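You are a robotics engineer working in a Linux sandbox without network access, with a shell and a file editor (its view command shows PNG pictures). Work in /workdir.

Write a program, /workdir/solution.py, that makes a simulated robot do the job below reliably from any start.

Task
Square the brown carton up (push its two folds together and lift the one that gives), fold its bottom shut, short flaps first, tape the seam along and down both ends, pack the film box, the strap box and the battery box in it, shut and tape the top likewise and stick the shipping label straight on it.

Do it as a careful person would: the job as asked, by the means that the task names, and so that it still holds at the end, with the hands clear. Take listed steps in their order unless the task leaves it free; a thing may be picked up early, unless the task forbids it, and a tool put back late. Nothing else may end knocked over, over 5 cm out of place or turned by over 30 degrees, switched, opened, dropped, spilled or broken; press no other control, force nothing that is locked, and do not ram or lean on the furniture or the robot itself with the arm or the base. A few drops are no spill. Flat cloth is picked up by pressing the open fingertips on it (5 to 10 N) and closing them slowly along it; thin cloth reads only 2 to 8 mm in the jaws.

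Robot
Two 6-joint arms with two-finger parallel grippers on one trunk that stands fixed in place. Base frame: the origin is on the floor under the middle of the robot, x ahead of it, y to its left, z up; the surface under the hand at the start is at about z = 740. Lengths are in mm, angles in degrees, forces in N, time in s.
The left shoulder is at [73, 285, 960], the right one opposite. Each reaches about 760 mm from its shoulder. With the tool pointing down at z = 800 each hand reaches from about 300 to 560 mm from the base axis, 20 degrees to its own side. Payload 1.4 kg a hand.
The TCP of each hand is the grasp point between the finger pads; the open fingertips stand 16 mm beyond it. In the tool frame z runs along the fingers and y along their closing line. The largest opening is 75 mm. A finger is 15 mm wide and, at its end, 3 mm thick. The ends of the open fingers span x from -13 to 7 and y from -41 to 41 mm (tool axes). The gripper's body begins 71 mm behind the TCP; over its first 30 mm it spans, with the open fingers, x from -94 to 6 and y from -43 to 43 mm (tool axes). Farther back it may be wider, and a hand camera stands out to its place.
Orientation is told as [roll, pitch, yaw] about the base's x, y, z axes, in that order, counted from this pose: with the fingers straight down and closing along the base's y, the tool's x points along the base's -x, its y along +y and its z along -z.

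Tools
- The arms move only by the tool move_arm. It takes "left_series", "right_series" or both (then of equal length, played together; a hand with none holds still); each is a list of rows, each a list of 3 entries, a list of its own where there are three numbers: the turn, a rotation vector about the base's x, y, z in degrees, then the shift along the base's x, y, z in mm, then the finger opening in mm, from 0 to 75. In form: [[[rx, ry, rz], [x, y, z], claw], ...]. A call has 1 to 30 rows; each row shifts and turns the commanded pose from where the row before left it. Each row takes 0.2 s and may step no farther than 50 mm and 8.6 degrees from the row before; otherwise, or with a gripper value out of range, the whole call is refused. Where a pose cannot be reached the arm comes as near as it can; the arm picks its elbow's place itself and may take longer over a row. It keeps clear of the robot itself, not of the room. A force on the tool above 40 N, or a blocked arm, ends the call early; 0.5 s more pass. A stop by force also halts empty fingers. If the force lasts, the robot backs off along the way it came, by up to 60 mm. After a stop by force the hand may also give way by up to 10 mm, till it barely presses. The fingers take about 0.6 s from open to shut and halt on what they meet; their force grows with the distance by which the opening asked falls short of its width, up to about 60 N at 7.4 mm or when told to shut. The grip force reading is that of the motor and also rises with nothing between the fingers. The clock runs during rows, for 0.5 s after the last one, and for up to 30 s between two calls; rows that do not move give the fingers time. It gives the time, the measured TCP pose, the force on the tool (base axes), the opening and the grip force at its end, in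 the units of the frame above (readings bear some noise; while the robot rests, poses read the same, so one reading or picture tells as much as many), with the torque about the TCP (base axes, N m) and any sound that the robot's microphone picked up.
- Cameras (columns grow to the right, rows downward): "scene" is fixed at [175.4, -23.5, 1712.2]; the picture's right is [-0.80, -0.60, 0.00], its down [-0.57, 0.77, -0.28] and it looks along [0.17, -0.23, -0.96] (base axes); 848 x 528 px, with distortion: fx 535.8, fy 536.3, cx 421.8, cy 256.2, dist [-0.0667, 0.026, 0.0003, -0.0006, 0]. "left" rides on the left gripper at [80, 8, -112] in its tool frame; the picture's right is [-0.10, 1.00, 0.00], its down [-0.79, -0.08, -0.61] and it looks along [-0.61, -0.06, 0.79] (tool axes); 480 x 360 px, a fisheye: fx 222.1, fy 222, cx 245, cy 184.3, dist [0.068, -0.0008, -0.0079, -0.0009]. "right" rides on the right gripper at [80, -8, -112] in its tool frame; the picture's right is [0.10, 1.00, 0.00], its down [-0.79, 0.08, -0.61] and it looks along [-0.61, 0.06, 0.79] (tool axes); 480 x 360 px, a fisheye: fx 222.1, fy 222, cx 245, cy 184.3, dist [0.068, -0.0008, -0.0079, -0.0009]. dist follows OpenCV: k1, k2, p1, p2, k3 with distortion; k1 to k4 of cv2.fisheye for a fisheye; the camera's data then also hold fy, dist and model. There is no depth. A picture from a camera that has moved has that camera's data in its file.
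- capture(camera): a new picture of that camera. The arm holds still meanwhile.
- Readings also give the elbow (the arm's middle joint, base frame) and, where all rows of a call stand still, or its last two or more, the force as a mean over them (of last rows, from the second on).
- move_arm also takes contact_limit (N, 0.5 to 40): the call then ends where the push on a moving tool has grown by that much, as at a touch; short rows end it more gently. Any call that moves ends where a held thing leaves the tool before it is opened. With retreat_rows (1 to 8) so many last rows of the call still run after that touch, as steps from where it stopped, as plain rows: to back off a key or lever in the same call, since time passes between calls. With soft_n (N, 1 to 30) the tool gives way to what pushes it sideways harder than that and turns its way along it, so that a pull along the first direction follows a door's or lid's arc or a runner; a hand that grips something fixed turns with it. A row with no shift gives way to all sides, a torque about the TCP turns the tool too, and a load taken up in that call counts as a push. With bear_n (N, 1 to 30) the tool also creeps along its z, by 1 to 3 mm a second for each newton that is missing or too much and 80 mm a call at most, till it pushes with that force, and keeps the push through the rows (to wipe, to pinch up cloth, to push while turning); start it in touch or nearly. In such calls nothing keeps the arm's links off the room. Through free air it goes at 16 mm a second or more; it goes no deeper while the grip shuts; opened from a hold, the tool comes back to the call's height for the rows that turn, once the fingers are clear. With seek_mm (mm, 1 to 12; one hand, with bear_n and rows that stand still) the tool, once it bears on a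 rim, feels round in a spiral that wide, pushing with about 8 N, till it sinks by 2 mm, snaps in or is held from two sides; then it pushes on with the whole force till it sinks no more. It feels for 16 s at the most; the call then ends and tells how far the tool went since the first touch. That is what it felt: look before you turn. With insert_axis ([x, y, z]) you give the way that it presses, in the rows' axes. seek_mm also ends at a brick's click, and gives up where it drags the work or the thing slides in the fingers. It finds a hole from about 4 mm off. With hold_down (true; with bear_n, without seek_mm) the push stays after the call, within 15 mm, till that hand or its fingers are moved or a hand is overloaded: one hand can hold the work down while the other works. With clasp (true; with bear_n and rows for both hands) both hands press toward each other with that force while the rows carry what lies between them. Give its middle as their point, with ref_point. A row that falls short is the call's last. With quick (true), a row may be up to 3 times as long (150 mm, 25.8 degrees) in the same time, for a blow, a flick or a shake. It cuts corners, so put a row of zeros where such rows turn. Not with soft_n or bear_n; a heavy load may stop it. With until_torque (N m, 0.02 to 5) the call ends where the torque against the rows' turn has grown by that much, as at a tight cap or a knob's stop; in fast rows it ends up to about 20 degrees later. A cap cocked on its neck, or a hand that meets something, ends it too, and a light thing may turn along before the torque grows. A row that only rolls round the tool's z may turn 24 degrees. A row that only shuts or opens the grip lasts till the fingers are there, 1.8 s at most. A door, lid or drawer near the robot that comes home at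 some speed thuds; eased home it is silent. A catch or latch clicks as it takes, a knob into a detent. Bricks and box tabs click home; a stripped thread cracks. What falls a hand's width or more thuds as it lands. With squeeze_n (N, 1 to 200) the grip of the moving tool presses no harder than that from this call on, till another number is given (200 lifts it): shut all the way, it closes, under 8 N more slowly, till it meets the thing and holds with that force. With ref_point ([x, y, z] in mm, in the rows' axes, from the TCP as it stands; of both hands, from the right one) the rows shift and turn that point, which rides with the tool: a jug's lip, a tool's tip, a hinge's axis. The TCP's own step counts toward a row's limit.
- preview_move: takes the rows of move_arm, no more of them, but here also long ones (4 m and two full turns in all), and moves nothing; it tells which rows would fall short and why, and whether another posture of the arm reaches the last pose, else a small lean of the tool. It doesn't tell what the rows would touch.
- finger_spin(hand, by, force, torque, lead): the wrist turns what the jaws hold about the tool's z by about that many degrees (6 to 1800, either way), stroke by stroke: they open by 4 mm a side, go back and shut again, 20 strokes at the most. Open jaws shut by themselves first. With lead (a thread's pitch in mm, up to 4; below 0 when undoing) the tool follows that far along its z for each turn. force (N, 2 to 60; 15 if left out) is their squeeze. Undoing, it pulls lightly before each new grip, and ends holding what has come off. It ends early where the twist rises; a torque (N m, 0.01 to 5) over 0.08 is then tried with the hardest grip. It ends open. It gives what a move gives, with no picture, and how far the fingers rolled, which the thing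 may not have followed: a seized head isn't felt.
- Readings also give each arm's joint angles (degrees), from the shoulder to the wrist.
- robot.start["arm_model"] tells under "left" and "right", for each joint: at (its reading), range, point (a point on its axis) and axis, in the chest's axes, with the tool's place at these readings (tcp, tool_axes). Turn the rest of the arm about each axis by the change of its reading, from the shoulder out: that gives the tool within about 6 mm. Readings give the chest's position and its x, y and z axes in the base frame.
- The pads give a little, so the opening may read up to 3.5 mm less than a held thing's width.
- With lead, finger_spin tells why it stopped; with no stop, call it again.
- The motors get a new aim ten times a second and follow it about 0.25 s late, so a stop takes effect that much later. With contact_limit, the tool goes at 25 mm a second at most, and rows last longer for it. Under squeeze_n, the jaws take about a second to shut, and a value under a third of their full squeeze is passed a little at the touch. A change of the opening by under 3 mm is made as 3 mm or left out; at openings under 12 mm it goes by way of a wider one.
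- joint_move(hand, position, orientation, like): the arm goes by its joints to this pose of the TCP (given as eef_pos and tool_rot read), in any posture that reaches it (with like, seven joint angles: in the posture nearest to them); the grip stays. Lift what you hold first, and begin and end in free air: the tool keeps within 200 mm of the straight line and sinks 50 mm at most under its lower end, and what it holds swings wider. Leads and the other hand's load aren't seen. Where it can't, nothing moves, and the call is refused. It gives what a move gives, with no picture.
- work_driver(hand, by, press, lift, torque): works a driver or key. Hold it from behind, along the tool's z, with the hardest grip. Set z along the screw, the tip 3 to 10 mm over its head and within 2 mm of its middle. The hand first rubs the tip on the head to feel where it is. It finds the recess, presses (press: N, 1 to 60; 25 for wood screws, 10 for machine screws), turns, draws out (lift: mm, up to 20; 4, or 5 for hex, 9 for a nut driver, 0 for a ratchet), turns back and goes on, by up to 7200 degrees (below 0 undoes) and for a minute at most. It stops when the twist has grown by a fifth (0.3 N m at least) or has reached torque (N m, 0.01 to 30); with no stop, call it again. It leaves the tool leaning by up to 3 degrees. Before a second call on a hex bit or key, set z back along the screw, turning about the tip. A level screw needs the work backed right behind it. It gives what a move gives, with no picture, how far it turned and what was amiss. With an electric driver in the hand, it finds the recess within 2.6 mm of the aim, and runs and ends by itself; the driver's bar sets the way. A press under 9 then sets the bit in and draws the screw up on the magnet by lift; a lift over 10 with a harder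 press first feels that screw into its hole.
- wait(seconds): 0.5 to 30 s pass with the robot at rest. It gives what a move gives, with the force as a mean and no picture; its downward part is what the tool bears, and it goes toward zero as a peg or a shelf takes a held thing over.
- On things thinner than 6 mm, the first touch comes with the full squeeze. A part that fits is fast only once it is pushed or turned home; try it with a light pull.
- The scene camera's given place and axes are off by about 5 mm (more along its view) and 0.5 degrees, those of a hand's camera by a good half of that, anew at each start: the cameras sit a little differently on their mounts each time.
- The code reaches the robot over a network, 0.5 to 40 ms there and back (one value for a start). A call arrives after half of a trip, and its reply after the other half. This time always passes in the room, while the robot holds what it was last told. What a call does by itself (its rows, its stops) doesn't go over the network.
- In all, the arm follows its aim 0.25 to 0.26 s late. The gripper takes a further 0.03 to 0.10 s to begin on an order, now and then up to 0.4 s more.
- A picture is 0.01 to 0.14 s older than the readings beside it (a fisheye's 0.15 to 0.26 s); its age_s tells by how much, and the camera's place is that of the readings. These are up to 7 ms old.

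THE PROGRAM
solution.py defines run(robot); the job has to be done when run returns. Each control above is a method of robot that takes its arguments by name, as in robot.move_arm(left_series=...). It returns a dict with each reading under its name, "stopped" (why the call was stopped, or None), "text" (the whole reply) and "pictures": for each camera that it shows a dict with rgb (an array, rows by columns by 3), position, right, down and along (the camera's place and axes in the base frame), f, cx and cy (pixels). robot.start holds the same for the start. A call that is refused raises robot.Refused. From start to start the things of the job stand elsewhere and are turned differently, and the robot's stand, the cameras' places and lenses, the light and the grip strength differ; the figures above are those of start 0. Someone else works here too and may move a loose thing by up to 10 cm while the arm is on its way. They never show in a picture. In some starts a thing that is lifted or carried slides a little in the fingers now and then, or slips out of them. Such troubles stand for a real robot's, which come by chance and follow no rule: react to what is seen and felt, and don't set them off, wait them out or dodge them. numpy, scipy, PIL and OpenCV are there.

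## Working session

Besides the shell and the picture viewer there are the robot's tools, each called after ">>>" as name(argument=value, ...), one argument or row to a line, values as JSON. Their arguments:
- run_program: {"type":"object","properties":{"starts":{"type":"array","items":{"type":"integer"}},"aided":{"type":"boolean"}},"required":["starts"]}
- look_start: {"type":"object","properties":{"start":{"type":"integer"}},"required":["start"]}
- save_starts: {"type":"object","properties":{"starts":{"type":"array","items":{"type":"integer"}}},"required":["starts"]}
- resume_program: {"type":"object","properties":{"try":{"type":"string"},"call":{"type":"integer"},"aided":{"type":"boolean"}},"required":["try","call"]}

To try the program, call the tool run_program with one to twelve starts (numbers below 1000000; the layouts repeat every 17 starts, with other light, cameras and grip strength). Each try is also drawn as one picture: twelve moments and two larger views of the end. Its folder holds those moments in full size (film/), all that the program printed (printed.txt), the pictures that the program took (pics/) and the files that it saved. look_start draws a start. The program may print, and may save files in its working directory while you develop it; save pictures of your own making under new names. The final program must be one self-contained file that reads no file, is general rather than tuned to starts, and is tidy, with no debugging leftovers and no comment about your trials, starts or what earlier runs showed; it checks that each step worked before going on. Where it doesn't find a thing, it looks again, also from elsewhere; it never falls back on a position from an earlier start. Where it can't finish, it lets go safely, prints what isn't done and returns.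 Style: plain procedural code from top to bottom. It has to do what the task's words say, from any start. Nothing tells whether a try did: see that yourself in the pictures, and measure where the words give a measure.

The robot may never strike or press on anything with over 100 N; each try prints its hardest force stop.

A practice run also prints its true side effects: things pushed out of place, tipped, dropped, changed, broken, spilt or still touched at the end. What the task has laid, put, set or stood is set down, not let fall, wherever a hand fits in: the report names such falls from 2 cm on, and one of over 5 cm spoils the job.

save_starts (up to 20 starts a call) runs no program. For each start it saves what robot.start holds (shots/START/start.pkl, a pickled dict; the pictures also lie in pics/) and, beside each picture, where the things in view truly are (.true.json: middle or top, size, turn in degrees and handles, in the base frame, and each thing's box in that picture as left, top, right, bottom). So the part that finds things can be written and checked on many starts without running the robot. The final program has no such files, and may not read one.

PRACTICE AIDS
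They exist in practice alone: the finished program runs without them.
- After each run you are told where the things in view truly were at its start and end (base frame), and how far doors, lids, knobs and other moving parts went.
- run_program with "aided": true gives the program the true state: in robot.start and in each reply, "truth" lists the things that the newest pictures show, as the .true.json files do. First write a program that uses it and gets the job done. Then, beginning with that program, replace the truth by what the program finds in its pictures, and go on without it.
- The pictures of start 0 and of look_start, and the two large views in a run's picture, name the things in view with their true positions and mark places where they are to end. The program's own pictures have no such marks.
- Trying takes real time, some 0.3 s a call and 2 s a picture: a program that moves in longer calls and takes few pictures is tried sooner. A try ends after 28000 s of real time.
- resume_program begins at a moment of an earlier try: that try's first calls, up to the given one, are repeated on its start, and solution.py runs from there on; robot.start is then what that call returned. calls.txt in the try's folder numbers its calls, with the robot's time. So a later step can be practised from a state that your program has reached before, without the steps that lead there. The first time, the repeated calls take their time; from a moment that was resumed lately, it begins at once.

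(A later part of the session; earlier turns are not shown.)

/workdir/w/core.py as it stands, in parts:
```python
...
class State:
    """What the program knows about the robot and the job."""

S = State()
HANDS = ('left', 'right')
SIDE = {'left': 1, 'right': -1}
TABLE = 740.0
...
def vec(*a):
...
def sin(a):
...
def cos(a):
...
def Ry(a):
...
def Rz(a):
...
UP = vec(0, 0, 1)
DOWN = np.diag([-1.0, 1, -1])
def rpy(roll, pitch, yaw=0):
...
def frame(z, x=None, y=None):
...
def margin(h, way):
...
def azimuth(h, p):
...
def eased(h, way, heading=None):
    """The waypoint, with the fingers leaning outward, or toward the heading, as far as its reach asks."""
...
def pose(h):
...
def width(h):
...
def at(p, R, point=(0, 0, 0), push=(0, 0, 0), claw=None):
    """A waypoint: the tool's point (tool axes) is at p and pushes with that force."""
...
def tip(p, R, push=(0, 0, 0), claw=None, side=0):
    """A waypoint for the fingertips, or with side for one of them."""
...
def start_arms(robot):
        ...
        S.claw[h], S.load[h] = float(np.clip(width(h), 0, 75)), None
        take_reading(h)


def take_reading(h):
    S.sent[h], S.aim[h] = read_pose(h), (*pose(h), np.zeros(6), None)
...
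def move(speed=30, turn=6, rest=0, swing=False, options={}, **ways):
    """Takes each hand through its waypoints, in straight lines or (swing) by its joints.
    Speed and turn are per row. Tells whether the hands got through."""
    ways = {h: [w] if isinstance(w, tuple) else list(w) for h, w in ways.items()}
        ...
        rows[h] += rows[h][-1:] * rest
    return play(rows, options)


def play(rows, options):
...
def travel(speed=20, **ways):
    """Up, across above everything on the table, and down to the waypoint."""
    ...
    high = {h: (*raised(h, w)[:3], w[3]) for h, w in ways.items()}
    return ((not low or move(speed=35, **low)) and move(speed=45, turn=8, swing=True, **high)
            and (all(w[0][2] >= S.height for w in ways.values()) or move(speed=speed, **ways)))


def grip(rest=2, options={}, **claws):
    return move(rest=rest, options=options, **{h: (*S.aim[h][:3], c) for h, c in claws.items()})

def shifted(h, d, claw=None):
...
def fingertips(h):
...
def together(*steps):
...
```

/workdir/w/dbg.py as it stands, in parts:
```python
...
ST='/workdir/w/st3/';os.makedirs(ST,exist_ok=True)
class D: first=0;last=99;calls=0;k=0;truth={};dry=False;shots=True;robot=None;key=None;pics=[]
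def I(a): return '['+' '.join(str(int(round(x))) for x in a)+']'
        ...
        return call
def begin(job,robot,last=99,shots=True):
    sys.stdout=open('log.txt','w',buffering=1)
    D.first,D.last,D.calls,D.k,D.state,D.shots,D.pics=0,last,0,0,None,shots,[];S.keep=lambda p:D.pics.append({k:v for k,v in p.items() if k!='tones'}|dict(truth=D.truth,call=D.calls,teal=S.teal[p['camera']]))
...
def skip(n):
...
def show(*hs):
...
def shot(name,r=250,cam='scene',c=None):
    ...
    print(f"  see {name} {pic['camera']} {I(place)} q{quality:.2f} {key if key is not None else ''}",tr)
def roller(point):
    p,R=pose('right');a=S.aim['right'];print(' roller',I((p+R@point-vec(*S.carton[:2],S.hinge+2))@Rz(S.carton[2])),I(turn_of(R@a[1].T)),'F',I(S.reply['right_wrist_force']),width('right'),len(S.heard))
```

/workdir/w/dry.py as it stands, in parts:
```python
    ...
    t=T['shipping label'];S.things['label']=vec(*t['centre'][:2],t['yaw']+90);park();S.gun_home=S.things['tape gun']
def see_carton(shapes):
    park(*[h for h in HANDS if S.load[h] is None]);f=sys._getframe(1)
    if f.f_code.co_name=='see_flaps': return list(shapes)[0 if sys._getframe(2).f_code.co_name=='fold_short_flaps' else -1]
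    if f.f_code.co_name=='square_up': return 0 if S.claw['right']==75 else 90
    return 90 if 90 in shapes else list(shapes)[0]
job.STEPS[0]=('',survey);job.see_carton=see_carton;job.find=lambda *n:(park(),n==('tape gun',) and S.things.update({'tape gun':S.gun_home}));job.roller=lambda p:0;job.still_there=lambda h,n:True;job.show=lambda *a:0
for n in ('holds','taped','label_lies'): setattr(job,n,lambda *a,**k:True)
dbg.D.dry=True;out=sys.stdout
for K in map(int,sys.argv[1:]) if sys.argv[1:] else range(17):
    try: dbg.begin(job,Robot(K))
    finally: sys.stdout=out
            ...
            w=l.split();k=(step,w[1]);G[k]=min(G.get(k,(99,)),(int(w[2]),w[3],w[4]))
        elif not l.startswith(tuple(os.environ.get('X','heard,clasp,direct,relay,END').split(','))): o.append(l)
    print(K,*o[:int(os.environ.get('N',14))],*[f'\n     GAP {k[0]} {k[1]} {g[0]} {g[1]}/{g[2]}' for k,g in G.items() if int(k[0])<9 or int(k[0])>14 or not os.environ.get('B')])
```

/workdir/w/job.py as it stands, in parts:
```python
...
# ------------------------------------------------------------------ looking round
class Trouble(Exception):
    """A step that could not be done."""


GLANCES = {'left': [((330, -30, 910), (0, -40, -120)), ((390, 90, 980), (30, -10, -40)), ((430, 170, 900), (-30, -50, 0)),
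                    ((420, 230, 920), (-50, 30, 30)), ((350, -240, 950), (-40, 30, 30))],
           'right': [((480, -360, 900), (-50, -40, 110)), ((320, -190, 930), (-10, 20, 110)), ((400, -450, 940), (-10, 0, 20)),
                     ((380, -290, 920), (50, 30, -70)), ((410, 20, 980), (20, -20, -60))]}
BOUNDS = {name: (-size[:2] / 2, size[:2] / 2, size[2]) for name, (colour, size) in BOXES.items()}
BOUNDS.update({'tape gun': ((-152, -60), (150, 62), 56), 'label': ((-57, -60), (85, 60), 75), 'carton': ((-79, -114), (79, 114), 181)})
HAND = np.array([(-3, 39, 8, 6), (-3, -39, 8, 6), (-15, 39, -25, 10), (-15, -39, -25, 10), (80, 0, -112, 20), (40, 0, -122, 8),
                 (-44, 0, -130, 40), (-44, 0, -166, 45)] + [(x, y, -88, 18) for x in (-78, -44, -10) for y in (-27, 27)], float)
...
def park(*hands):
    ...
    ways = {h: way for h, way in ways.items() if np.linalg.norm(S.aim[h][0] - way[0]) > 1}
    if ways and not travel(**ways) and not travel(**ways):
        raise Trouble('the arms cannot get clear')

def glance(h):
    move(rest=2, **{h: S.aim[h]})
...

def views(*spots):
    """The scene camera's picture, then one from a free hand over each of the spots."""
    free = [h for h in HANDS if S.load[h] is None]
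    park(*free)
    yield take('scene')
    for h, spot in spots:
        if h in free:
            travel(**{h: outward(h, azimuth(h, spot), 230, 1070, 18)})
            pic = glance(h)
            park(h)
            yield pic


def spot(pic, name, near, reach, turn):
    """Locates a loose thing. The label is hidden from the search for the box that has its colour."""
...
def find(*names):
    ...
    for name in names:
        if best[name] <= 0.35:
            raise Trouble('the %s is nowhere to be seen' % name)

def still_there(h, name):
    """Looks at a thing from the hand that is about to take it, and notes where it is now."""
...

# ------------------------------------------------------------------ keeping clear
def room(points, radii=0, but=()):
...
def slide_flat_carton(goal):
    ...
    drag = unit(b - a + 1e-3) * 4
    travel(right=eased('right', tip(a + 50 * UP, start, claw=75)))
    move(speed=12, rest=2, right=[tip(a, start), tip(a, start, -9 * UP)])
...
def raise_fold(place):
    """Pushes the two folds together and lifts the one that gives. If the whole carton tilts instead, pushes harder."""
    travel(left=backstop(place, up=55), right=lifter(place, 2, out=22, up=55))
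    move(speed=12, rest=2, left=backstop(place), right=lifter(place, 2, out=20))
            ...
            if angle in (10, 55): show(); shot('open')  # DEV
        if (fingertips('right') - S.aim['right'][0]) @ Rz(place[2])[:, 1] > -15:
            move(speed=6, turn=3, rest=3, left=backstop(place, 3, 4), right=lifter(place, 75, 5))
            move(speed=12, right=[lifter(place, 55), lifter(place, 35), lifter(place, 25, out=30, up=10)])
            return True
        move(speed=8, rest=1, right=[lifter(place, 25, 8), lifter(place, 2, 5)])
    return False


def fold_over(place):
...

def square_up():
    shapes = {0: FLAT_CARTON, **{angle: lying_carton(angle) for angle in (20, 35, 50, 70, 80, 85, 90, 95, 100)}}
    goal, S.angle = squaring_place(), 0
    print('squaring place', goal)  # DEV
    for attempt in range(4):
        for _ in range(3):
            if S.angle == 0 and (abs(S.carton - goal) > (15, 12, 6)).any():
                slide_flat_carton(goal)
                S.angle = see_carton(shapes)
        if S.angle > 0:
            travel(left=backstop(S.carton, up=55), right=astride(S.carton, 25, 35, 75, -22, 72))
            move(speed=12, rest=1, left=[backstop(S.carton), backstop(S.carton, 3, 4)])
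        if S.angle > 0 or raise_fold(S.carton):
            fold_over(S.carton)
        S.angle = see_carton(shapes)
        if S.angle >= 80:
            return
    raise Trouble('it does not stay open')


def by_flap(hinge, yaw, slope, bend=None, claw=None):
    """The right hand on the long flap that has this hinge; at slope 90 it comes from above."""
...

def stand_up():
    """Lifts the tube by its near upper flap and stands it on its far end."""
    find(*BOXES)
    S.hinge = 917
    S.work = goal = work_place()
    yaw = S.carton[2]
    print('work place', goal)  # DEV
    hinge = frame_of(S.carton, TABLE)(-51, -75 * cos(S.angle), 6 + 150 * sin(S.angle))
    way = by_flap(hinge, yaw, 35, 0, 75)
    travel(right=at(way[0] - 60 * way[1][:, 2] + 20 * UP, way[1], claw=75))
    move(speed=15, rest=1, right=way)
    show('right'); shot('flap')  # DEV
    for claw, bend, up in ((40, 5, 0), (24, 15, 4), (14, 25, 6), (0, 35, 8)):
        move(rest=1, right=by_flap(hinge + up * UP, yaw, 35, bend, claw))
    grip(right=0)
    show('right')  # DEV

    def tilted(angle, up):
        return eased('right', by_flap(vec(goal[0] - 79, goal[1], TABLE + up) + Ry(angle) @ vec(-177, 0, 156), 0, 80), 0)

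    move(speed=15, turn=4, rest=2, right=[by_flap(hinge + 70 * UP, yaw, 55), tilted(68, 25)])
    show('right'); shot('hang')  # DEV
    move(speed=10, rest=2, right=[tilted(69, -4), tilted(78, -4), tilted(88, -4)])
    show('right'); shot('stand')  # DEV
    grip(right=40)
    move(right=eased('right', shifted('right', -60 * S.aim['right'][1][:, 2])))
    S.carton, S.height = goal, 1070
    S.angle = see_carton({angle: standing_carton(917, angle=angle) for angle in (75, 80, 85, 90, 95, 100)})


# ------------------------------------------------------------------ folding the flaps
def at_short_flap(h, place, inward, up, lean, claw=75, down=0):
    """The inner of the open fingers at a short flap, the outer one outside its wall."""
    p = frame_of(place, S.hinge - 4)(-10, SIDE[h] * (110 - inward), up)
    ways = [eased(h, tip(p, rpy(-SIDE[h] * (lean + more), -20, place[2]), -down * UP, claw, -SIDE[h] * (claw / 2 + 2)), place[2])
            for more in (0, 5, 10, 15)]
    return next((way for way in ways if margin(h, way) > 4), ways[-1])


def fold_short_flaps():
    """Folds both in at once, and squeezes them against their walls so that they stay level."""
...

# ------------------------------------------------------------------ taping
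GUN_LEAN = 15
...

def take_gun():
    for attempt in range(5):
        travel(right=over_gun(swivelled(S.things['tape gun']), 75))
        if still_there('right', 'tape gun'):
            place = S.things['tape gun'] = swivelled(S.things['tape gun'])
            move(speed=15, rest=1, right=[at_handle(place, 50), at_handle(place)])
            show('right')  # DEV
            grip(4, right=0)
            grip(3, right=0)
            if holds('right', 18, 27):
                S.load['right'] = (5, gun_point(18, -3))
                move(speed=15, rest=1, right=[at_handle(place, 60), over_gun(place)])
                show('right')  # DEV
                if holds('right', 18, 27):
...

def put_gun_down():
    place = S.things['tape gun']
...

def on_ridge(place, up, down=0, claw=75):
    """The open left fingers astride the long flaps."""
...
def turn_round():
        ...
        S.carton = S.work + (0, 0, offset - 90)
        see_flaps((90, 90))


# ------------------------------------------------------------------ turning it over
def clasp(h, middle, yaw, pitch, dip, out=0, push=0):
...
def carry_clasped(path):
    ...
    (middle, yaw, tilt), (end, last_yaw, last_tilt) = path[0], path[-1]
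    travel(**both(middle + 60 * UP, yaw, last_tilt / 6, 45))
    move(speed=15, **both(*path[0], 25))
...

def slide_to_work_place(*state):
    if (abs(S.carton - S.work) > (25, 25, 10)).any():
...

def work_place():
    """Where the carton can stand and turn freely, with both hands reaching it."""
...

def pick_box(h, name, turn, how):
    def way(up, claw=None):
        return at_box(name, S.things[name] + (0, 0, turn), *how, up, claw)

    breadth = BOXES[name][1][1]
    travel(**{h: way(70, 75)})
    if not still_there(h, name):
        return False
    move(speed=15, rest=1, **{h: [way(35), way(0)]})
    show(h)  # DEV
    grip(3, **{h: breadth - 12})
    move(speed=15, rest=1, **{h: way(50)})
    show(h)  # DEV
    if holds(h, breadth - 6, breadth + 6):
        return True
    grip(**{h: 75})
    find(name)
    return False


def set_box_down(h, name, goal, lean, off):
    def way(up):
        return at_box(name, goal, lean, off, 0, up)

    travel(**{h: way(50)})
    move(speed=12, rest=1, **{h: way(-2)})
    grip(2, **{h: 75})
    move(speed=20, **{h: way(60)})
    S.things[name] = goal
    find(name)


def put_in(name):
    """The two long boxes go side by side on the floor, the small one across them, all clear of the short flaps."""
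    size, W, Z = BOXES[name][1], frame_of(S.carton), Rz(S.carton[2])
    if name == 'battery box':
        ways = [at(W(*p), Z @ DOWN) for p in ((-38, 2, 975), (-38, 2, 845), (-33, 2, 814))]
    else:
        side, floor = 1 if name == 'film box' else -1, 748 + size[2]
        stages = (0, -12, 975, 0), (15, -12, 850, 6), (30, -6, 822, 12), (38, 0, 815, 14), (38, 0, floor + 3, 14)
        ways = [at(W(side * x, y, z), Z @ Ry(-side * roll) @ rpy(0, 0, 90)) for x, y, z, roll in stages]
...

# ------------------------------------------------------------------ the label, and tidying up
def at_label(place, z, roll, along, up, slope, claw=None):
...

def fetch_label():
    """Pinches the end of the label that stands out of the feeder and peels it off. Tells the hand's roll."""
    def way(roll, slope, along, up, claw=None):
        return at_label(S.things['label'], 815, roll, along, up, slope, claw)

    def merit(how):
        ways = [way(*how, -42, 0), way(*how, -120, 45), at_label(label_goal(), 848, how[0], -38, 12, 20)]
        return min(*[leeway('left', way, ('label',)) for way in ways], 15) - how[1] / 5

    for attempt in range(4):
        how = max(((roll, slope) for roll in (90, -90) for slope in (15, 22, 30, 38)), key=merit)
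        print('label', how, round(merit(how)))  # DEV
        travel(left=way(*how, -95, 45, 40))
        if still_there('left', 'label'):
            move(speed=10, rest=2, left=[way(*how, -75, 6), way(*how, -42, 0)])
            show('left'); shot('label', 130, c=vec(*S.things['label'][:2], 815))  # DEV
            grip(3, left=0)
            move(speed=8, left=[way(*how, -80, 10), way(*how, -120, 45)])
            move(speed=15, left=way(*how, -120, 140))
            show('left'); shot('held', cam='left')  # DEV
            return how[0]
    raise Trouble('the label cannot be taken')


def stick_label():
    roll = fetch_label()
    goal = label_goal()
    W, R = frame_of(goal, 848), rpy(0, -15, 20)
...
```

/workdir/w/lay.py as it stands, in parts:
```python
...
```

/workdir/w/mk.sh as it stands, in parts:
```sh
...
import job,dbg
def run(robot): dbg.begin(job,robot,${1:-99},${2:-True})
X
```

```bash
cd /workdir/w; cp job.py job_v1.py; cp core.py core_v1.py; python3 - <<'E'
s=open('core.py').read()
s=s.replace('''S = State()
''','''class Trouble(Exception):
    """Something is not as it should be."""


def check(condition, trouble):
    if not condition:
        raise Trouble(trouble)


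S = State()
''')
s=s.replace('''    Speed and turn are per row. Tells whether the hands got through."""''','''    Speed and turn are per row."""''')
s=s.replace("    return play(rows, options)","    play(rows, options)")
s=s.replace('''                take_reading(h)
            return False
    return True
''','''                take_reading(h)
            raise Trouble('an arm was stopped on its way')
''')
s=s.replace('''    return ((not low or move(speed=35, **low)) and move(speed=45, turn=8, swing=True, **high)
            and (all(w[0][2] >= S.height for w in ways.values()) or move(speed=speed, **ways)))
''','''    if low:
        move(speed=35, **low)
    move(speed=45, turn=8, swing=True, **high)
    if any(w[0][2] < S.height for w in ways.values()):
        move(speed=speed, **ways)
''')
s=s.replace("    return move(rest=rest, options=options,","    move(rest=rest, options=options,")
open('core.py','w').write(s)

s=open('job.py').read()
def sub(a,b,new):
    """replace from marker a up to (not including) marker b"""
    global s
    i=s.index(a);j=s.index(b,i) if b else len(s)
    s=s[:i]+new+s[j:]
sub('class Trouble','GLANCES','')
sub('    if ways and not travel','def glance','''    if ways:
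        travel(**ways)


''')
sub('def views','def spot','''def views(*spots):
    """The scene camera's picture, then one from a hand over each of the spots."""
    park()
    yield take('scene')
    for h, spot in spots:
        travel(**{h: outward(h, azimuth(h, spot), 230, 1070, 18)})
        pic = glance(h)
        park(h)
        yield pic


''')
sub('        if best[name] <= 0.35:','def still_there','''        check(best[name] > 0.35, 'the %s is nowhere to be seen' % name)


''')
sub('def see_carton','# ------------------------------------------------------------------ keeping','''def bare(pic):
    """The part of the carton's outline in which the picture shows bare table."""
    z, radius = extent(S.shape)
    view = plan_view(pic, vec(*S.carton[:2], z), radius * 1.5 + 70, 2)
    return coloured(view['tones'], 'table')[paint(view, S.shape, S.carton) > 0].mean()


def see_carton(shapes):
    """Finds the carton again, and tells the key of the shape that suits it best."""
    best, pics = (0.45, None, None), []
    for pic in views(('right', S.carton), ('left', S.carton)):
        pics.append(pic)
        for reach, turn in ((40, 12), (220, 48)):
            for key, shape in shapes.items():
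                place, quality = locate(pic, shape, S.carton, reach, turn)
                if len(shapes) == 2: print('     ', key, I(place), round(quality, 3))  # DEV
                best = max(best, (quality, key, place), key=lambda t: t[0])
            if best[0] > 0.8:
                break
        versus('carton', best[2], best[0], pic, best[1], shapes)  # DEV
        if best[0] > 0.7:
            break
    check(best[2] is not None, 'the carton is not to be seen as it should be')
    S.carton, S.shape = best[2], shapes[best[1]]
    S.bare = bare(pics[0])
    return best[1]


def see_standing():
    see_carton({'standing': standing_carton(S.hinge, *S.flaps)})


def approach(**ways):
    """Brings hands close to the carton, and makes sure that it is still in its place."""
    travel(**ways)
    more = bare(take('scene')) - S.bare
    if more > 0.015: print('   bare', round(S.bare, 3), round(more, 3))  # DEV
    check(more < 0.04, 'the carton has moved')


def holds(h, low, high):
    return low < width(h) < high


def lag(h):
    """How far the fingertips are from where they are meant to be."""
    return fingertips(h) - S.aim[h][0] - 16 * S.aim[h][1][:, 2]


def survey():
    """Calibrates arms and cameras on the flat carton and the table's edges."""
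    S.errors = {name: np.zeros(len(spread)) for name, spread in SPREAD.items()}
    see_carton({0: FLAT_CARTON})
    pics, before = [take('scene')], S.carton
    S.height = 940
    for h, ways in GLANCES.items():
        for p, angles in ways:
            travel(**{h: at(p, rpy(*angles), claw=0)})
            pics.append(glance(h))
        park(h)
    S.height = 1010
    see_carton({0: FLAT_CARTON})
    check(abs(S.carton - before).max() < 3, 'the carton has moved')
    marks, disagreement = calibrate(pics, np.r_[before, table_edges(pics[0])])
    print('calibration', marks, disagreement)  # DEV
    S.carton, S.edge = marks[:3], marks[3]
    for h in HANDS:
        S.aim[h] = (*pose(h), np.zeros(6), None)
    check(disagreement < 1, 'the cameras do not agree')


def find_things():
    find('label', 'tape gun', *BOXES)
    S.gun_home = S.things['tape gun']


''')
s=s.replace("    travel(right=eased('right', tip(a + 50 * UP, start, claw=75)))","    approach(right=eased('right', tip(a + 50 * UP, start, claw=75)))")
s=s.replace("    travel(left=backstop(place, up=55), right=lifter","    approach(left=backstop(place, up=55), right=lifter")
s=s.replace("        if (fingertips('right') - S.aim['right'][0]) @ Rz(place[2])[:, 1] > -15:","        if (fingertips('right') - S.aim['right'][0]) @ Rz(place[2])[:, 1] > -15:")
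s=s.replace('''            return True
        move(speed=8, rest=1, right=[lifter(place, 25, 8), lifter(place, 2, 5)])
    return False
''','''            return
        move(speed=8, rest=1, right=[lifter(place, 25, 8), lifter(place, 2, 5)])
    raise Trouble('the fold does not give')
''')
sub('def square_up','def by_flap','''def square_up():
    shapes = {0: FLAT_CARTON, **{angle: lying_carton(angle) for angle in (20, 35, 50, 70, 80, 85, 90, 95, 100)}}
    goal, S.angle = squaring_place(), see_carton(shapes)
    print('squaring place', goal)  # DEV
    for _ in range(3):
        if S.angle == 0 and (abs(S.carton - goal) > (15, 12, 6)).any():
            slide_flat_carton(goal)
            S.angle = see_carton(shapes)
    if S.angle == 0:
        raise_fold(S.carton)
    elif S.angle < 80:
        approach(left=backstop(S.carton, up=55), right=astride(S.carton, 25, 35, 75, -22, 72))
        move(speed=12, rest=1, left=[backstop(S.carton), backstop(S.carton, 3, 4)])
    if S.angle < 80:
        fold_over(S.carton)
        S.angle = see_carton(shapes)
    check(S.angle >= 80, 'it does not stay open')


''')
sub('def stand_up','# ------------------------------------------------------------------ taping','''def stand_up():
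    """Lifts the tube by its near upper flap and stands it on its far end."""
    S.hinge, S.flaps = 917, (0, 0)
    shapes = {'lying': lying_carton(S.angle), 'standing': standing_carton(S.hinge)}
    if see_carton(shapes) == 'standing':
        return
    find(*BOXES)
    S.work = goal = work_place()
    yaw = S.carton[2]
    print('work place', goal)  # DEV
    hinge = frame_of(S.carton, TABLE)(-51, -75 * cos(S.angle), 6 + 150 * sin(S.angle))
    way = by_flap(hinge, yaw, 35, 0, 75)
    approach(right=at(way[0] - 60 * way[1][:, 2] + 20 * UP, way[1], claw=75))
    move(speed=15, rest=1, right=way)
    for claw, bend, up in ((40, 5, 0), (24, 15, 4), (14, 25, 6), (0, 35, 8)):
        move(rest=1, right=by_flap(hinge + up * UP, yaw, 35, bend, claw))
    grip(right=0)
    show('right')  # DEV
    check(holds('right', 1, 7), 'the flap is not in the fingers')

    def tilted(angle, up):
        return eased('right', by_flap(vec(goal[0] - 79, goal[1], TABLE + up) + Ry(angle) @ vec(-177, 0, 156), 0, 80), 0)

    S.height = 1070
    move(speed=15, turn=4, rest=2, right=[by_flap(hinge + 70 * UP, yaw, 55), tilted(68, 25)])
    S.carton = goal
    move(speed=10, rest=2, right=[tilted(69, -4), tilted(78, -4), tilted(88, -4)])
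    show('right'); shot('stand')  # DEV
    grip(right=40)
    move(right=eased('right', shifted('right', -60 * S.aim['right'][1][:, 2])))
    check(see_carton(shapes) == 'standing', 'it has fallen back')


# ------------------------------------------------------------------ folding the flaps
def at_short_flap(h, place, inward, up, lean, claw=75, down=0):
    """The inner of the open fingers at a short flap, the outer one outside its wall."""
    p = frame_of(place, S.hinge - 4)(-10, SIDE[h] * (110 - inward), up)
    ways = [eased(h, tip(p, rpy(-SIDE[h] * (lean + more), -20, place[2]), -down * UP, claw, -SIDE[h] * (claw / 2 + 2)), place[2])
            for more in (0, 5, 10, 15)]
    return next((way for way in ways if margin(h, way) > 4), ways[-1])


def fold_short_flaps():
    """Folds both in at once, and squeezes them against their walls so that they stay level."""
    def both(*stages):
        return together(*[{h: at_short_flap(h, S.carton, *stage) for h in HANDS} for stage in stages])

    see_standing()
    approach(**{h: at_short_flap(h, S.carton, -30, 100, 25) for h in HANDS})
    move(speed=15, **both((-25, 55, 25)))
    move(speed=12, **both((20, 48, 25), (38, 22, 20), (38, 0, 15), (35, -35, 12)))
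    move(speed=8, rest=2, options=dict(squeeze_n=16), **both((32, -38, 10, 50, 2), (18, -36, 8, 14, 2)))
    wait(8)
    show(); shot('short')  # DEV
    squeezed = all(holds(h, 10, 21) and abs(lag(h)[2]) < 9 for h in HANDS)
    move(speed=15, options=dict(squeeze_n=200), **both((35, -30, 12, 60), (38, 10, 15), (20, 50, 20), (-10, 110, 25)))
    S.flaps, S.rest = (0, 90), {1: 0, -1: 0}
    check(squeezed, 'they do not go down far enough')


def at_long_flap(place, side, angle, out=0, down=0, claw=None):
    """The left hand at the left corner of the far (side 1) or near long flap, folded in by that angle."""
    Q = Rz(place[2]) @ Ry(-side * angle)
    R = Q @ frame((0, -cos(24), -sin(24)), x=(0, sin(24), -cos(24)))
    return at(frame_of(place, S.hinge)(side * 77, 0, 0) + Q @ vec(0, 98, 60) - out * R[:, 2], R, push=-down * UP, claw=claw)


def fold_long_flap(side):
    """Takes a long flap by its corner and rolls it down. It springs back by less than half the way."""
    see_standing()
    approach(left=at_long_flap(S.carton, side, S.rest[side], 60, claw=60))
    move(speed=15, rest=1, left=at_long_flap(S.carton, side, S.rest[side]))
    grip(3, left=0)
    check(holds('left', 1, 7), 'it is not in the fingers')
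    for angle in (35, 55, 68, 80):
        if angle > S.rest[side] and np.linalg.norm(lag('left')) < 14:
            move(speed=15, turn=5, left=at_long_flap(S.carton, side, angle, down=2 + angle / 25))
            S.rest[side] = 0.57 * angle
    show('left'); shot('down')  # DEV
    folded = np.linalg.norm(lag('left')) < 14
    if folded:
        wait(6)
    move(speed=15, turn=5, left=at_long_flap(S.carton, side, S.rest[side] + 4, down=1))
    grip(2, left=25)
    move(speed=20, left=at_long_flap(S.carton, side, S.rest[side] + 4, 60))
    S.flaps = (sum(S.rest.values()) / 2, 90)
    check(folded, 'it jams')


''')
sub('def take_gun','def put_gun_down','''def take_gun():
    travel(right=over_gun(swivelled(S.things['tape gun']), 75))
    check(still_there('right', 'tape gun'), 'the tape gun has moved')
    place = S.things['tape gun'] = swivelled(S.things['tape gun'])
    move(speed=15, rest=1, right=[at_handle(place, 50), at_handle(place)])
    grip(4, right=0)
    grip(3, right=0)
    show('right')  # DEV
    check(holds('right', 18, 27), 'the tape gun is not in the fingers')
    S.load['right'] = (5, gun_point(18, -3))


''')
sub('def on_ridge','# ------------------------------------------------------------------ turning it over','''def on_ridge(place, up, down=0, claw=75, against=0):
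    """The open left fingers astride the long flaps."""
    push = Rz(place[2]) @ vec(0, -against, -down)
    return eased('left', tip(frame_of(place, S.hinge + 2)(0, 75, up), rpy(0, -46, place[2] - 78), push, claw), place[2] - 78)


def roller_place():
    p, R = pose('right')
    return (p + R @ gun_point(138, -48) - frame_of(S.carton, S.hinge + 2)(0, 0, 0)) @ Rz(S.carton[2])


def unwound():
    return sum('rip' in line for line in S.heard)


def lay_strip():
    """While the left hand holds the flaps shut, tapes up the right end and on past the middle of the seam."""
    def roll(against, *stages):
        move(speed=8, rest=1, left=on_ridge(S.carton, 8, 9, 62, against), right=[at_roller(place, *stage) for stage in stages])
        print(' roller', I(roller_place()), I(S.reply['right_wrist_force']), width('right'), unwound(), 'left', I(lag('left')))  # DEV

    place, S.heard = S.carton, []
    move(swing=True, right=at_roller(place, -190, 60, 100))
    try:
        move(speed=15, right=at_roller(place, -150, -40, 108))
        roll(0, (-126, -43, 108))
        roll(4, (-126, -43, 108, 6))
        roll(4, (-126, -10, 105, 6, -1))
        check(unwound(), 'the tape does not stick on the wall')
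        place = vec(*frame_of(place)(0, roller_place()[1] + 123, 0)[:2], place[2])
        roll(1, (-122, 10, 100, 3, -1), (-112, 20, 95, 1, -1))
        roll(0, (-100, 12, 90, 1, 4))
        check(roller_place()[2] > 0, 'the roller has missed the top')
        place, before = S.carton, unwound()
        roll(1, (35, 12.5, 90, 1, 5))
        shot('taped')  # DEV
        check(unwound() > before + 1, 'the tape does not stick on the seam')
        move(speed=12, right=[at_roller(place, 35, 14, 118, 0, 3), at_roller(place, 20, 60, 120)])
    except Trouble:
        move(speed=12, right=at_roller(place, roller_place()[1] - 15, 60, 105))
        raise
    finally:
        move(speed=12, right=at_roller(place, -150, 110, 105))
        print('heard', S.heard)  # DEV


def tape_end():
    see_standing()
    take_gun()
    try:
        move(speed=15, right=[at_handle(S.things['tape gun'], 60), over_gun(S.things['tape gun'])])
        approach(left=on_ridge(S.carton, 75))
        move(speed=8, rest=2, left=[on_ridge(S.carton, *stage) for stage in ((50,), (25, 6, 70), (8, 9, 62))])
        show('left'); shot('hold')  # DEV
        lay_strip()
        move(speed=15, left=on_ridge(S.carton, 75))
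    finally:
        put_gun_down()
    S.flaps = (90, 90)


def pushers(place, half, lever, out=0, up=0):
    """A shut hand on the carton's far side and one on its near side, set to turn it clockwise."""
    Z, middle = Rz(place[2]), vec(*place[:2], S.hinge - 33 + up)
    arm = Z @ vec(half + out, -lever, 0)
    R = rpy(0, -52, -66 + place[2] / 9) @ Rz(-45 - place[2] / 2)
    return dict(left=eased('left', tip(middle - arm, R, claw=0)), right=eased('right', at(middle + arm, Z @ DOWN, (7, 0, 16), claw=0)))


def turn_quarter(done, half, lever):
    """Turns the carton on by a quarter, from a yaw of about -done."""
    see_standing()
    start, end = S.carton + (0, 0, done), S.work + (0, 0, -90)
    if start[2] > -78:
        approach(**pushers(start, half, lever, 25, 70))
        S.carton = (start + end) / 2 - (0, 0, done)
        move(speed=12, rest=1, **together(pushers(start, half, lever, 25), *[pushers(p, half, lever) for p in np.linspace(start, end, 7)]))
        show(); shot('spun')  # DEV
        move(speed=15, **together(pushers(end, half, lever, 25), pushers(end, half, lever, 25, 80)))
        S.carton = end - (0, 0, done)
        see_standing()
    check(S.carton[2] + done < -78, 'it has not turned')
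    S.carton = S.carton + (0, 0, 2 * done)


''')
s=s.replace("    travel(**both(middle + 60 * UP, yaw, last_tilt / 6, 45))","    approach(**both(middle + 60 * UP, yaw, last_tilt / 6, 45))")
sub('def slide_to_work_place','def work_place','''def slide_to_work_place():
    see_standing()
    if (abs(S.carton - S.work) > (25, 25, 10)).any():
        carry_clasped([(vec(*place[:2], S.hinge - 50), place[2], 0) for place in np.linspace(S.carton, S.work, 3)])
        see_standing()
        check((abs(S.carton - S.work) < (25, 25, 10)).all(), 'it has not come along')


def lay_on_side():
    shapes = {'standing': standing_carton(917, 90, 90), 'lying': lying_carton(90, 55)}
    if see_carton(shapes) == 'standing':
        tilt_over(S.work + (20, 0, 0), 126, 79)
        check(see_carton(shapes) == 'lying', 'it has fallen back')


def set_upright():
    S.hinge, S.flaps = 846, (0, 0)
    shapes = {'lying': lying_carton(90, 55), 'upright': standing_carton(S.hinge)}
    if see_carton(shapes) == 'lying':
        tilt_over(S.work, 79, 55)
        check(see_carton(shapes) == 'upright', 'it has fallen back')
    S.height = 1010


''')
sub('def pick_box','# ------------------------------------------------------------------ the label','''def pick_box(h, name, turn, how):
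    def way(up, claw=None):
        return at_box(name, S.things[name] + (0, 0, turn), *how, up, claw)

    breadth = BOXES[name][1][1]
    travel(**{h: way(70, 75)})
    check(still_there(h, name), 'the %s has moved' % name)
    move(speed=15, rest=1, **{h: [way(35), way(0)]})
    show(h)  # DEV
    grip(3, **{h: breadth - 12})
    check(holds(h, breadth - 6, breadth + 6), 'the %s is not in the fingers' % name)
    move(speed=15, rest=1, **{h: way(50)})
    show(h)  # DEV


def set_box_down(h, name, goal, lean, off, roll=0):
    def way(up):
        return at_box(name, goal, lean, off, roll, up)

    travel(**{h: way(50)})
    move(speed=12, rest=1, **{h: way(-2)})
    grip(2, **{h: 75})
    move(speed=20, **{h: way(60)})
    S.things[name] = goal


def put_in(name):
    """The two long boxes go side by side on the floor, the small one across them, all clear of the short flaps."""
    size, W, Z = BOXES[name][1], frame_of(S.carton), Rz(S.carton[2])
    if name == 'battery box':
        ways = [at(W(*p), Z @ DOWN) for p in ((-38, 2, 975), (-38, 2, 845), (-33, 2, 814))]
    else:
        side, floor = 1 if name == 'film box' else -1, 748 + size[2]
        stages = (0, -12, 975, 0), (15, -12, 850, 6), (30, -6, 822, 12), (38, 0, 815, 14), (38, 0, floor + 3, 14)
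        ways = [at(W(side * x, y, z), Z @ Ry(-side * roll) @ rpy(0, 0, 90)) for x, y, z, roll in stages]
    ways[0] = eased('right', ways[0])
    approach(right=ways[0])
    move(speed=10, rest=1, right=ways[1:])
    show('right'); shot('in')  # DEV
    check(lag('right')[2] < 14, 'the %s does not go down' % name)
    grip(2, right=size[1] + 10)
    move(speed=15, right=ways[-2::-1])
    shot('packed', cam='right')  # DEV


def pack(*names):
    """Packs whichever of these boxes is the handiest."""
    names = [name for name in names if name in S.things]
    see_standing()
    S.things['carton'] = S.carton
    for _ in range(3):
        find(*names)
        (merit, turn, how), name = max((packing_grip(name, S.things[name]), name) for name in names)
        if merit >= 8:
            break
        merit, h, turn, how, goal = relay(name)
        print(' relay', name, round(merit), h, turn, how, goal)  # DEV
        pick_box(h, name, turn, how)
        set_box_down(h, name, goal, *how[:2])
    else:
        raise Trouble('the %s cannot be brought into reach' % name)
    print(' direct', name, round(merit), turn, how)  # DEV
    pick_box('right', name, turn, how)
    try:
        put_in(name)
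    except Trouble:
        if holds('right', BOXES[name][1][1] - 6, BOXES[name][1][1] + 6):
            set_box_down('right', name, S.things[name] + (0, 0, turn), *how)
        raise
    del S.things[name], S.things['carton']
    S.work = work_place()


''')
sub('def fetch_label','def stick_label','''def fetch_label():
    """Pinches the end of the label that stands out of the feeder and peels it off. Tells the hand's roll."""
    def way(roll, slope, along, up, claw=None):
        return at_label(S.things['label'], 815, roll, along, up, slope, claw)

    def merit(how):
        ways = [way(*how, -42, 0), way(*how, -120, 45), at_label(label_goal(), 848, how[0], -38, 12, 20)]
        return min(*[leeway('left', way, ('label',)) for way in ways], 15) - how[1] / 5

    how = max(((roll, slope) for roll in (90, -90) for slope in (15, 22, 30, 38)), key=merit)
    print('label', how, round(merit(how)))  # DEV
    travel(left=way(*how, -95, 45, 40))
    check(still_there('left', 'label'), 'the label has moved')
    move(speed=10, rest=2, left=[way(*how, -75, 6), way(*how, -42, 0)])
    show('left'); shot('label', 130, c=vec(*S.things['label'][:2], 815))  # DEV
    grip(3, left=0)
    move(speed=8, left=[way(*how, -80, 10), way(*how, -120, 45)])
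    move(speed=15, left=way(*how, -120, 140))
    show('left'); shot('held', cam='left')  # DEV
    return how[0]


''')
s=s.replace("    roll = fetch_label()\n","    see_standing()\n    roll = fetch_label()\n").replace("    see_flaps((90, 90))\n\n\ndef straighten","    see_standing()\n\n\ndef straighten")
sub("    for attempt in range(4):\n        if (abs(S.things['tape gun']",None,'''    def at_home():
        find('tape gun')
        return (abs(S.things['tape gun'] - S.gun_home) < (20, 20, 10)).all()

    if not at_home():
        travel(right=way(S.things['tape gun'], 110, 75))
        check(still_there('right', 'tape gun'), 'it has moved')
        move(speed=15, rest=1, right=way(S.things['tape gun']))
        grip(4, right=0)
        move(speed=10, turn=3, rest=2, right=[way(S.things['tape gun'], 10), way(S.gun_home, 10), way(S.gun_home)])
        grip(3, right=60)
        move(speed=20, right=way(S.gun_home, 120))
        check(at_home(), 'it lies askew')


# ------------------------------------------------------------------ the job
def shutting(end):
    return [('fold the short %s flaps' % end, fold_short_flaps),
            ('fold the far %s flap' % end, fold_long_flap, 1),
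            ('fold the near %s flap' % end, fold_long_flap, -1),
            ('tape one end of the %s' % end, tape_end),
            ('turn the carton crosswise', turn_quarter, 0, 79, 88),
            ('turn its other end to the tape gun', turn_quarter, 90, 114, 54),
            ('tape the other end of the %s' % end, tape_end)]


STEPS = [('calibrate the cameras', survey),
         ('find the things', find_things),
         ('square the carton up', square_up),
         ('stand it bottom up', stand_up),
         *shutting('bottom'),
         ('lay the carton on its side', lay_on_side),
         ('set it upright', set_upright),
         ('pack the first long box', pack, 'film box', 'strap box'),
         ('pack the second long box', pack, 'film box', 'strap box'),
         ('pack the battery box', pack, 'battery box'),
         ('slide the carton to where it can be shut', slide_to_work_place),
         *shutting('top'),
         ('put the tape gun straight', straighten_gun),
         ('stick the label on', stick_label)]


def let_go():
    """Opens the hands that are down at the work, draws them back and parks the arms."""
    for _ in range(3):
        try:
            for h in HANDS:
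                if S.aim[h][0][2] < S.height - 5:
                    move(rest=2, options=dict(squeeze_n=200), **{h: shifted(h, 0, min(width(h) + 20, 75))})
                    move(speed=15, **{h: eased(h, shifted(h, 15 * UP - 45 * S.aim[h][1][:, 2]))})
            return park()
        except (Trouble, S.robot.Refused):
            S.load['right'] = None


def run(robot):
    start_arms(robot)
    S.teal, S.things, S.carton = {}, {}, vec(430, -160, 0)
    S.parking = {h: parking(h, np.array(robot.start['pictures']['scene']['position'])) for h in HANDS}
    for number, (what, step, *arguments) in enumerate(STEPS):
        if skip(number): continue  # DEV
        for attempt in range(4):
            try:
                step(*arguments)
                break
            except (Trouble, robot.Refused) as trouble:
                print('Trying to %s: %s.' % (what, trouble))
                let_go()
                if D.once: return  # DEV
        else:
            print('Not done: %s.' % '; '.join(step[0] for step in STEPS[number:]))
            return
    park()
    print('The carton is packed, taped and labelled.')
''')
open('job.py','w').write(s)

s=open('dbg.py').read()
s=s.replace("class D: first=0;","class D: once=False;first=0;").replace("def begin(job,robot,last=99,shots=True):\n","def begin(job,robot,last=99,shots=True,once=False):\n    D.once=once\n")
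s=s[:s.index('def roller(point)')]
open('dbg.py','w').write(s)
s=open('mk.sh').read().replace("${2:-True})","${2:-True},${3:-False})");open('mk.sh','w').write(s)
s=open('dry.py').read()
i=s.index('def see_carton');j=s.index("dbg.D.dry=True")
s=s[:i]+'''def see_carton(shapes):
    park();f=sys._getframe(1);n=f.f_code.co_name
    if n=='square_up': return 0 if S.claw['right']==75 else 90
    if len(shapes)==2: N[n]=N.get(n,-1)+1;return list(shapes)[N[n]%2]
    return list(shapes)[0]
N={}
job.STEPS[0]=('',survey);job.STEPS[1]=('',park);job.see_carton=see_carton;job.find=lambda *n:(park(),n==('tape gun',) and S.things.update({'tape gun':S.gun_home}) if S.claw['right']==60 and N.setdefault('g',[]).append(1) is None and len(N['g'])%2==0 else 0);job.still_there=lambda h,n:True;job.show=lambda *a:0
job.approach=travel;job.unwound=lambda:len(S.heard)
for n in ('holds','label_lies'): setattr(job,n,lambda *a,**k:True)
'''+s[j:]
s=s.replace("'heard,clasp,direct,relay,END'","'heard,clasp,direct,relay,END,roller,The'").replace("int(k[0])<9 or int(k[0])>14","int(k[0])<17 or int(k[0])>23")
open('dry.py','w').write(s)
E
B=1 python3 dry.py 7 12 0 2>&1 | tail -40
```

```text
7 squaring place [ 445. -120.   -5.] work place [ 430. -180.    0.] 
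     3 right [ 286. -145.  896.] [ 23. -34. 178. -21.  85. 101.] Trying to tape one end of the bottom: the tape does not stick on the seam. Trying to tape one end of the bottom: the tape does not stick on the seam. Trying to tape one end of the bottom: the tape does not stick on the seam. Trying to tape one end of the bottom: the tape does not stick on the seam. Not done: tape one end of the bottom; turn the carton crosswise; turn its other end to the tape gun; tape the other end of the bottom; lay the carton on its side; set it upright; pack the first long box; pack the second long box; pack the battery box; slide the carton to where it can be shut; fold the short top flaps; fold the far top flap; fold the near top flap; tape one end of the top; turn the carton crosswise; turn its other end to the tape gun; tape the other end of the top; put the tape gun straight; stick the label on.
12 squaring place [ 445. -280.  -10.] work place [ 400. -310.    0.] Trying to tape one end of the bottom: the tape does not stick on the seam. Trying to tape one end of the bottom: the tape does not stick on the seam. Trying to tape one end of the bottom: the tape does not stick on the seam. Trying to tape one end of the bottom: the tape does not stick on the seam. Not done: tape one end of the bottom; turn the carton crosswise; turn its other end to the tape gun; tape the other end of the bottom; lay the carton on its side; set it upright; pack the first long box; pack the second long box; pack the battery box; slide the carton to where it can be shut; fold the short top flaps; fold the far top flap; fold the near top flap; tape one end of the top; turn the carton crosswise; turn its other end to the tape gun; tape the other end of the top; put the tape gun straight; stick the label on.
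0 squaring place [ 420. -260.    0.] work place [ 400. -270.    0.] Trying to tape one end of the bottom: the tape does not stick on the seam. Trying to tape one end of the bottom: the tape does not stick on the seam. Trying to tape one end of the bottom: the tape does not stick on the seam. Trying to tape one end of the bottom: the tape does not stick on the seam. Not done: tape one end of the bottom; turn the carton crosswise; turn its other end to the tape gun; tape the other end of the bottom; lay the carton on its side; set it upright; pack the first long box; pack the second long box; pack the battery box; slide the carton to where it can be shut; fold the short top flaps; fold the far top flap; fold the near top flap; tape one end of the top; turn the carton crosswise; turn its other end to the tape gun; tape the other end of the top; put the tape gun straight; stick the label on.
```

```bash
cd /workdir/w; sed -i 's/job.unwound=lambda:len(S.heard)/import itertools;C=itertools.count(2,2);job.unwound=lambda:next(C)/' dry.py; sed -i "s/o.append(l)$/o.append(l[:90])/" dry.py; B=1 N=9 python3 dry.py 7 12 0 2>&1 | tail -40; ./mk.sh 12 True True
```

```text
7 squaring place [ 445. -120.   -5.] work place [ 430. -180.    0.] 
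     3 right [ 286. -145.  896.] [ 23. -34. 178. -21.  85. 101.] label (90, 15) 10 
     25 left [462. -65. 938.] [  30.   30.  110.  -14.   36. -120.] 
     GAP 25 stick_label:771 -7 finger/body 
     GAP 25 stick_label:772 1 finger/body
12 squaring place [ 445. -280.  -10.] work place [ 400. -310.    0.] 
     12 left [ 406. -187.  845.] [44. 81. 14. 63. 62. 52.] label (-90, 15) 12 
     GAP 9 turn_quarter:520 34 finger/upper 
     GAP 25 stick_label:771 -7 finger/body 
     GAP 25 stick_label:772 2 finger/body
0 squaring place [ 420. -260.    0.] work place [ 400. -270.    0.] label (90, 22) 11 
     GAP 25 stick_label:771 -8 finger/body 
     GAP 25 stick_label:772 -1 finger/body
```

>>> run_program(
  starts=[24,29],
  aided=true,
)

```text
start 24: the program ran to its end; ended at 425 s after 208 calls; force stops 0; side effects: none; picture: runs/075_start24/film.png
truly, at the start (base frame, mm): brown carton middle [391.0, -138.0, 742.0], turned -86.0 degrees; film box middle [529.0, 60.0, 759.0], turned 175.0 degrees; brown carton inside top [346.0, -141.0, 818.0], turned -86.0 degrees; strap box middle [367.0, 78.0, 760.0], turned 55.0 degrees; battery box middle [363.0, 308.0, 755.0], turned 100.0 degrees; shipping label middle [500.0, 229.0, 815.0], turned -72.0 degrees; brown carton front bottom flap middle [302.0, -144.0, 742.0], turned to 0.0 degrees (shut 90.0, open 0.0); brown carton left wall middle [388.0, -103.0, 748.0], turned to 2.0 degrees (shut 90.0, open 0.0); brown carton left bottom flap middle [304.0, -109.0, 748.0], turned to 0.0 degrees (shut 90.0, open 0.0); brown carton back wall middle [401.0, -288.0, 751.0], turned to 178.0 degrees (shut 90.0, open 0.0); brown carton back bottom flap middle [313.0, -294.0, 751.0], turned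 to 0.0 degrees (shut 90.0, open 0.0); brown carton left top flap middle [473.0, -97.0, 748.0], turned to 0.0 degrees (shut 90.0, open 0.0); brown carton front top flap middle [480.0, -132.0, 742.0], turned to 0.0 degrees (shut 90.0, open 0.0); brown carton back top flap middle [490.0, -281.0, 751.0], turned to 0.0 degrees (shut 90.0, open 0.0); red tape gun middle [414.0, -516.0, 769.0], turned 10.0 degrees; carton leaflet middle [739.0, -114.0, 873.0], turned -79.0 degrees
truly, at the end (base frame, mm): brown carton middle [320.0, -118.0, 866.0], turned -85.0 degrees; film box middle [532.0, 69.0, 759.0], turned 177.0 degrees; brown carton inside top [396.0, -111.0, 911.0], turned -85.0 degrees; strap box middle [370.0, 99.0, 760.0], turned 55.0 degrees; battery box middle [363.0, 308.0, 755.0], turned 100.0 degrees; shipping label middle [500.0, 229.0, 815.0], turned -72.0 degrees
truly, parts that move: brown carton front bottom flap turns from 90 (shut) to 0 (open) degrees: 0 at the start, -1.5 to 88.1 on the way, 51.7 at the end; brown carton left wall turns from 90 (shut) to 0 (open) degrees: 2 at the start, 2 to 135 on the way, 88.9 at the end; brown carton left bottom flap turns from 90 (shut) to 0 (open) degrees: 0 at the start, 0 to 160.3 on the way, 94.8 at the end; brown carton back wall turns from 90 (shut) to 0 (open) degrees: 178 at the start, 45 to 178 on the way, 91.1 at the end; brown carton back bottom flap turns from 90 (shut) to 0 (open) degrees: 0 at the start, -21.2 to 85.4 on the way, 50.1 at the end; brown carton left top flap turns from 90 (shut) to 0 (open) degrees: 0 at the start, 0 to 1.6 on the way, 1.2 at the end; brown carton front top flap turns from 90 (shut) to 0 (open) degrees: 0 at the start, -1 to 3.8 on the way, 1.3 at the end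; brown carton back top flap turns from 90 (shut) to 0 (open) degrees: 0 at the start, 0 to 3.2 on the way, 1 at the end

start 29: the program ran to its end; ended at 161 s after 87 calls; force stops 0; side effects: none; picture: runs/075_start29/film.png
truly, at the start (base frame, mm): brown carton middle [387.0, -297.0, 742.0], turned -107.0 degrees; film box middle [430.0, -77.0, 759.0], turned -96.0 degrees; brown carton inside top [345.0, -283.0, 818.0], turned -107.0 degrees; strap box middle [286.0, -63.0, 760.0], turned 106.0 degrees; battery box middle [329.0, 142.0, 755.0], turned -158.0 degrees; shipping label middle [528.0, 49.0, 815.0], turned -89.0 degrees; brown carton back wall middle [343.0, -440.0, 751.0], turned to 178.0 degrees (shut 90.0, open 0.0); brown carton back bottom flap middle [258.0, -413.0, 751.0], turned to 0.0 degrees (shut 90.0, open 0.0); brown carton right wall middle [332.0, -473.0, 744.0], turned to 2.0 degrees (shut 90.0, open 0.0); brown carton front bottom flap middle [302.0, -270.0, 742.0], turned to 0.0 degrees (shut 90.0, open 0.0); brown carton right bottom flap middle [251.0, -448.0, 744.0], turned to -0.0 degrees (shut 90.0, open 0.0); brown carton left wall middle [398.0, -263.0, 748.0], turned to 2.0 degrees (shut 90.0, open 0.0); brown carton left bottom flap middle [317.0, -238.0, 748.0], turned to 0.0 degrees (shut 90.0, open 0.0); brown carton back top flap middle [427.0, -466.0, 751.0], turned to 0.0 degrees (shut 90.0, open 0.0); brown carton right top flap middle [413.0, -498.0, 744.0], turned to -0.0 degrees (shut 90.0, open 0.0); brown carton front top flap middle [472.0, -323.0, 742.0], turned to 0.0 degrees (shut 90.0, open 0.0)
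truly, at the end (base frame, mm): film box middle [425.0, -73.0, 759.0], turned -98.0 degrees; brown carton inside top [423.0, -242.0, 818.0], turned -101.0 degrees; strap box middle [286.0, -63.0, 760.0], turned 106.0 degrees; battery box middle [329.0, 142.0, 755.0], turned -158.0 degrees; shipping label middle [528.0, 49.0, 815.0], turned -89.0 degrees
truly, parts that move: brown carton back wall turns from 90 (shut) to 0 (open) degrees: 178 at the start, 178 to 178 on the way, 178 at the end; brown carton back bottom flap turns from 90 (shut) to 0 (open) degrees: 0 at the start, 0 to 0 on the way, 0 at the end; brown carton right wall turns from 90 (shut) to 0 (open) degrees: 2 at the start, 2 to 2 on the way, 2 at the end; brown carton front bottom flap turns from 90 (shut) to 0 (open) degrees: 0 at the start, 0 to 0.1 on the way, 0.1 at the end; brown carton right bottom flap turns from 90 (shut) to 0 (open) degrees: -0 at the start, -0 to 0.1 on the way, 0.1 at the end; brown carton left wall turns from 90 (shut) to 0 (open) degrees: 2 at the start, 2 to 2 on the way, 2 at the end; brown carton left bottom flap turns from 90 (shut) to 0 (open) degrees: 0 at the start, 0 to 0 on the way, 0 at the end; brown carton back top flap turns from 90 (shut) to 0 (open) degrees: 0 at the start, 0 to 0 on the way, 0 at the end
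```

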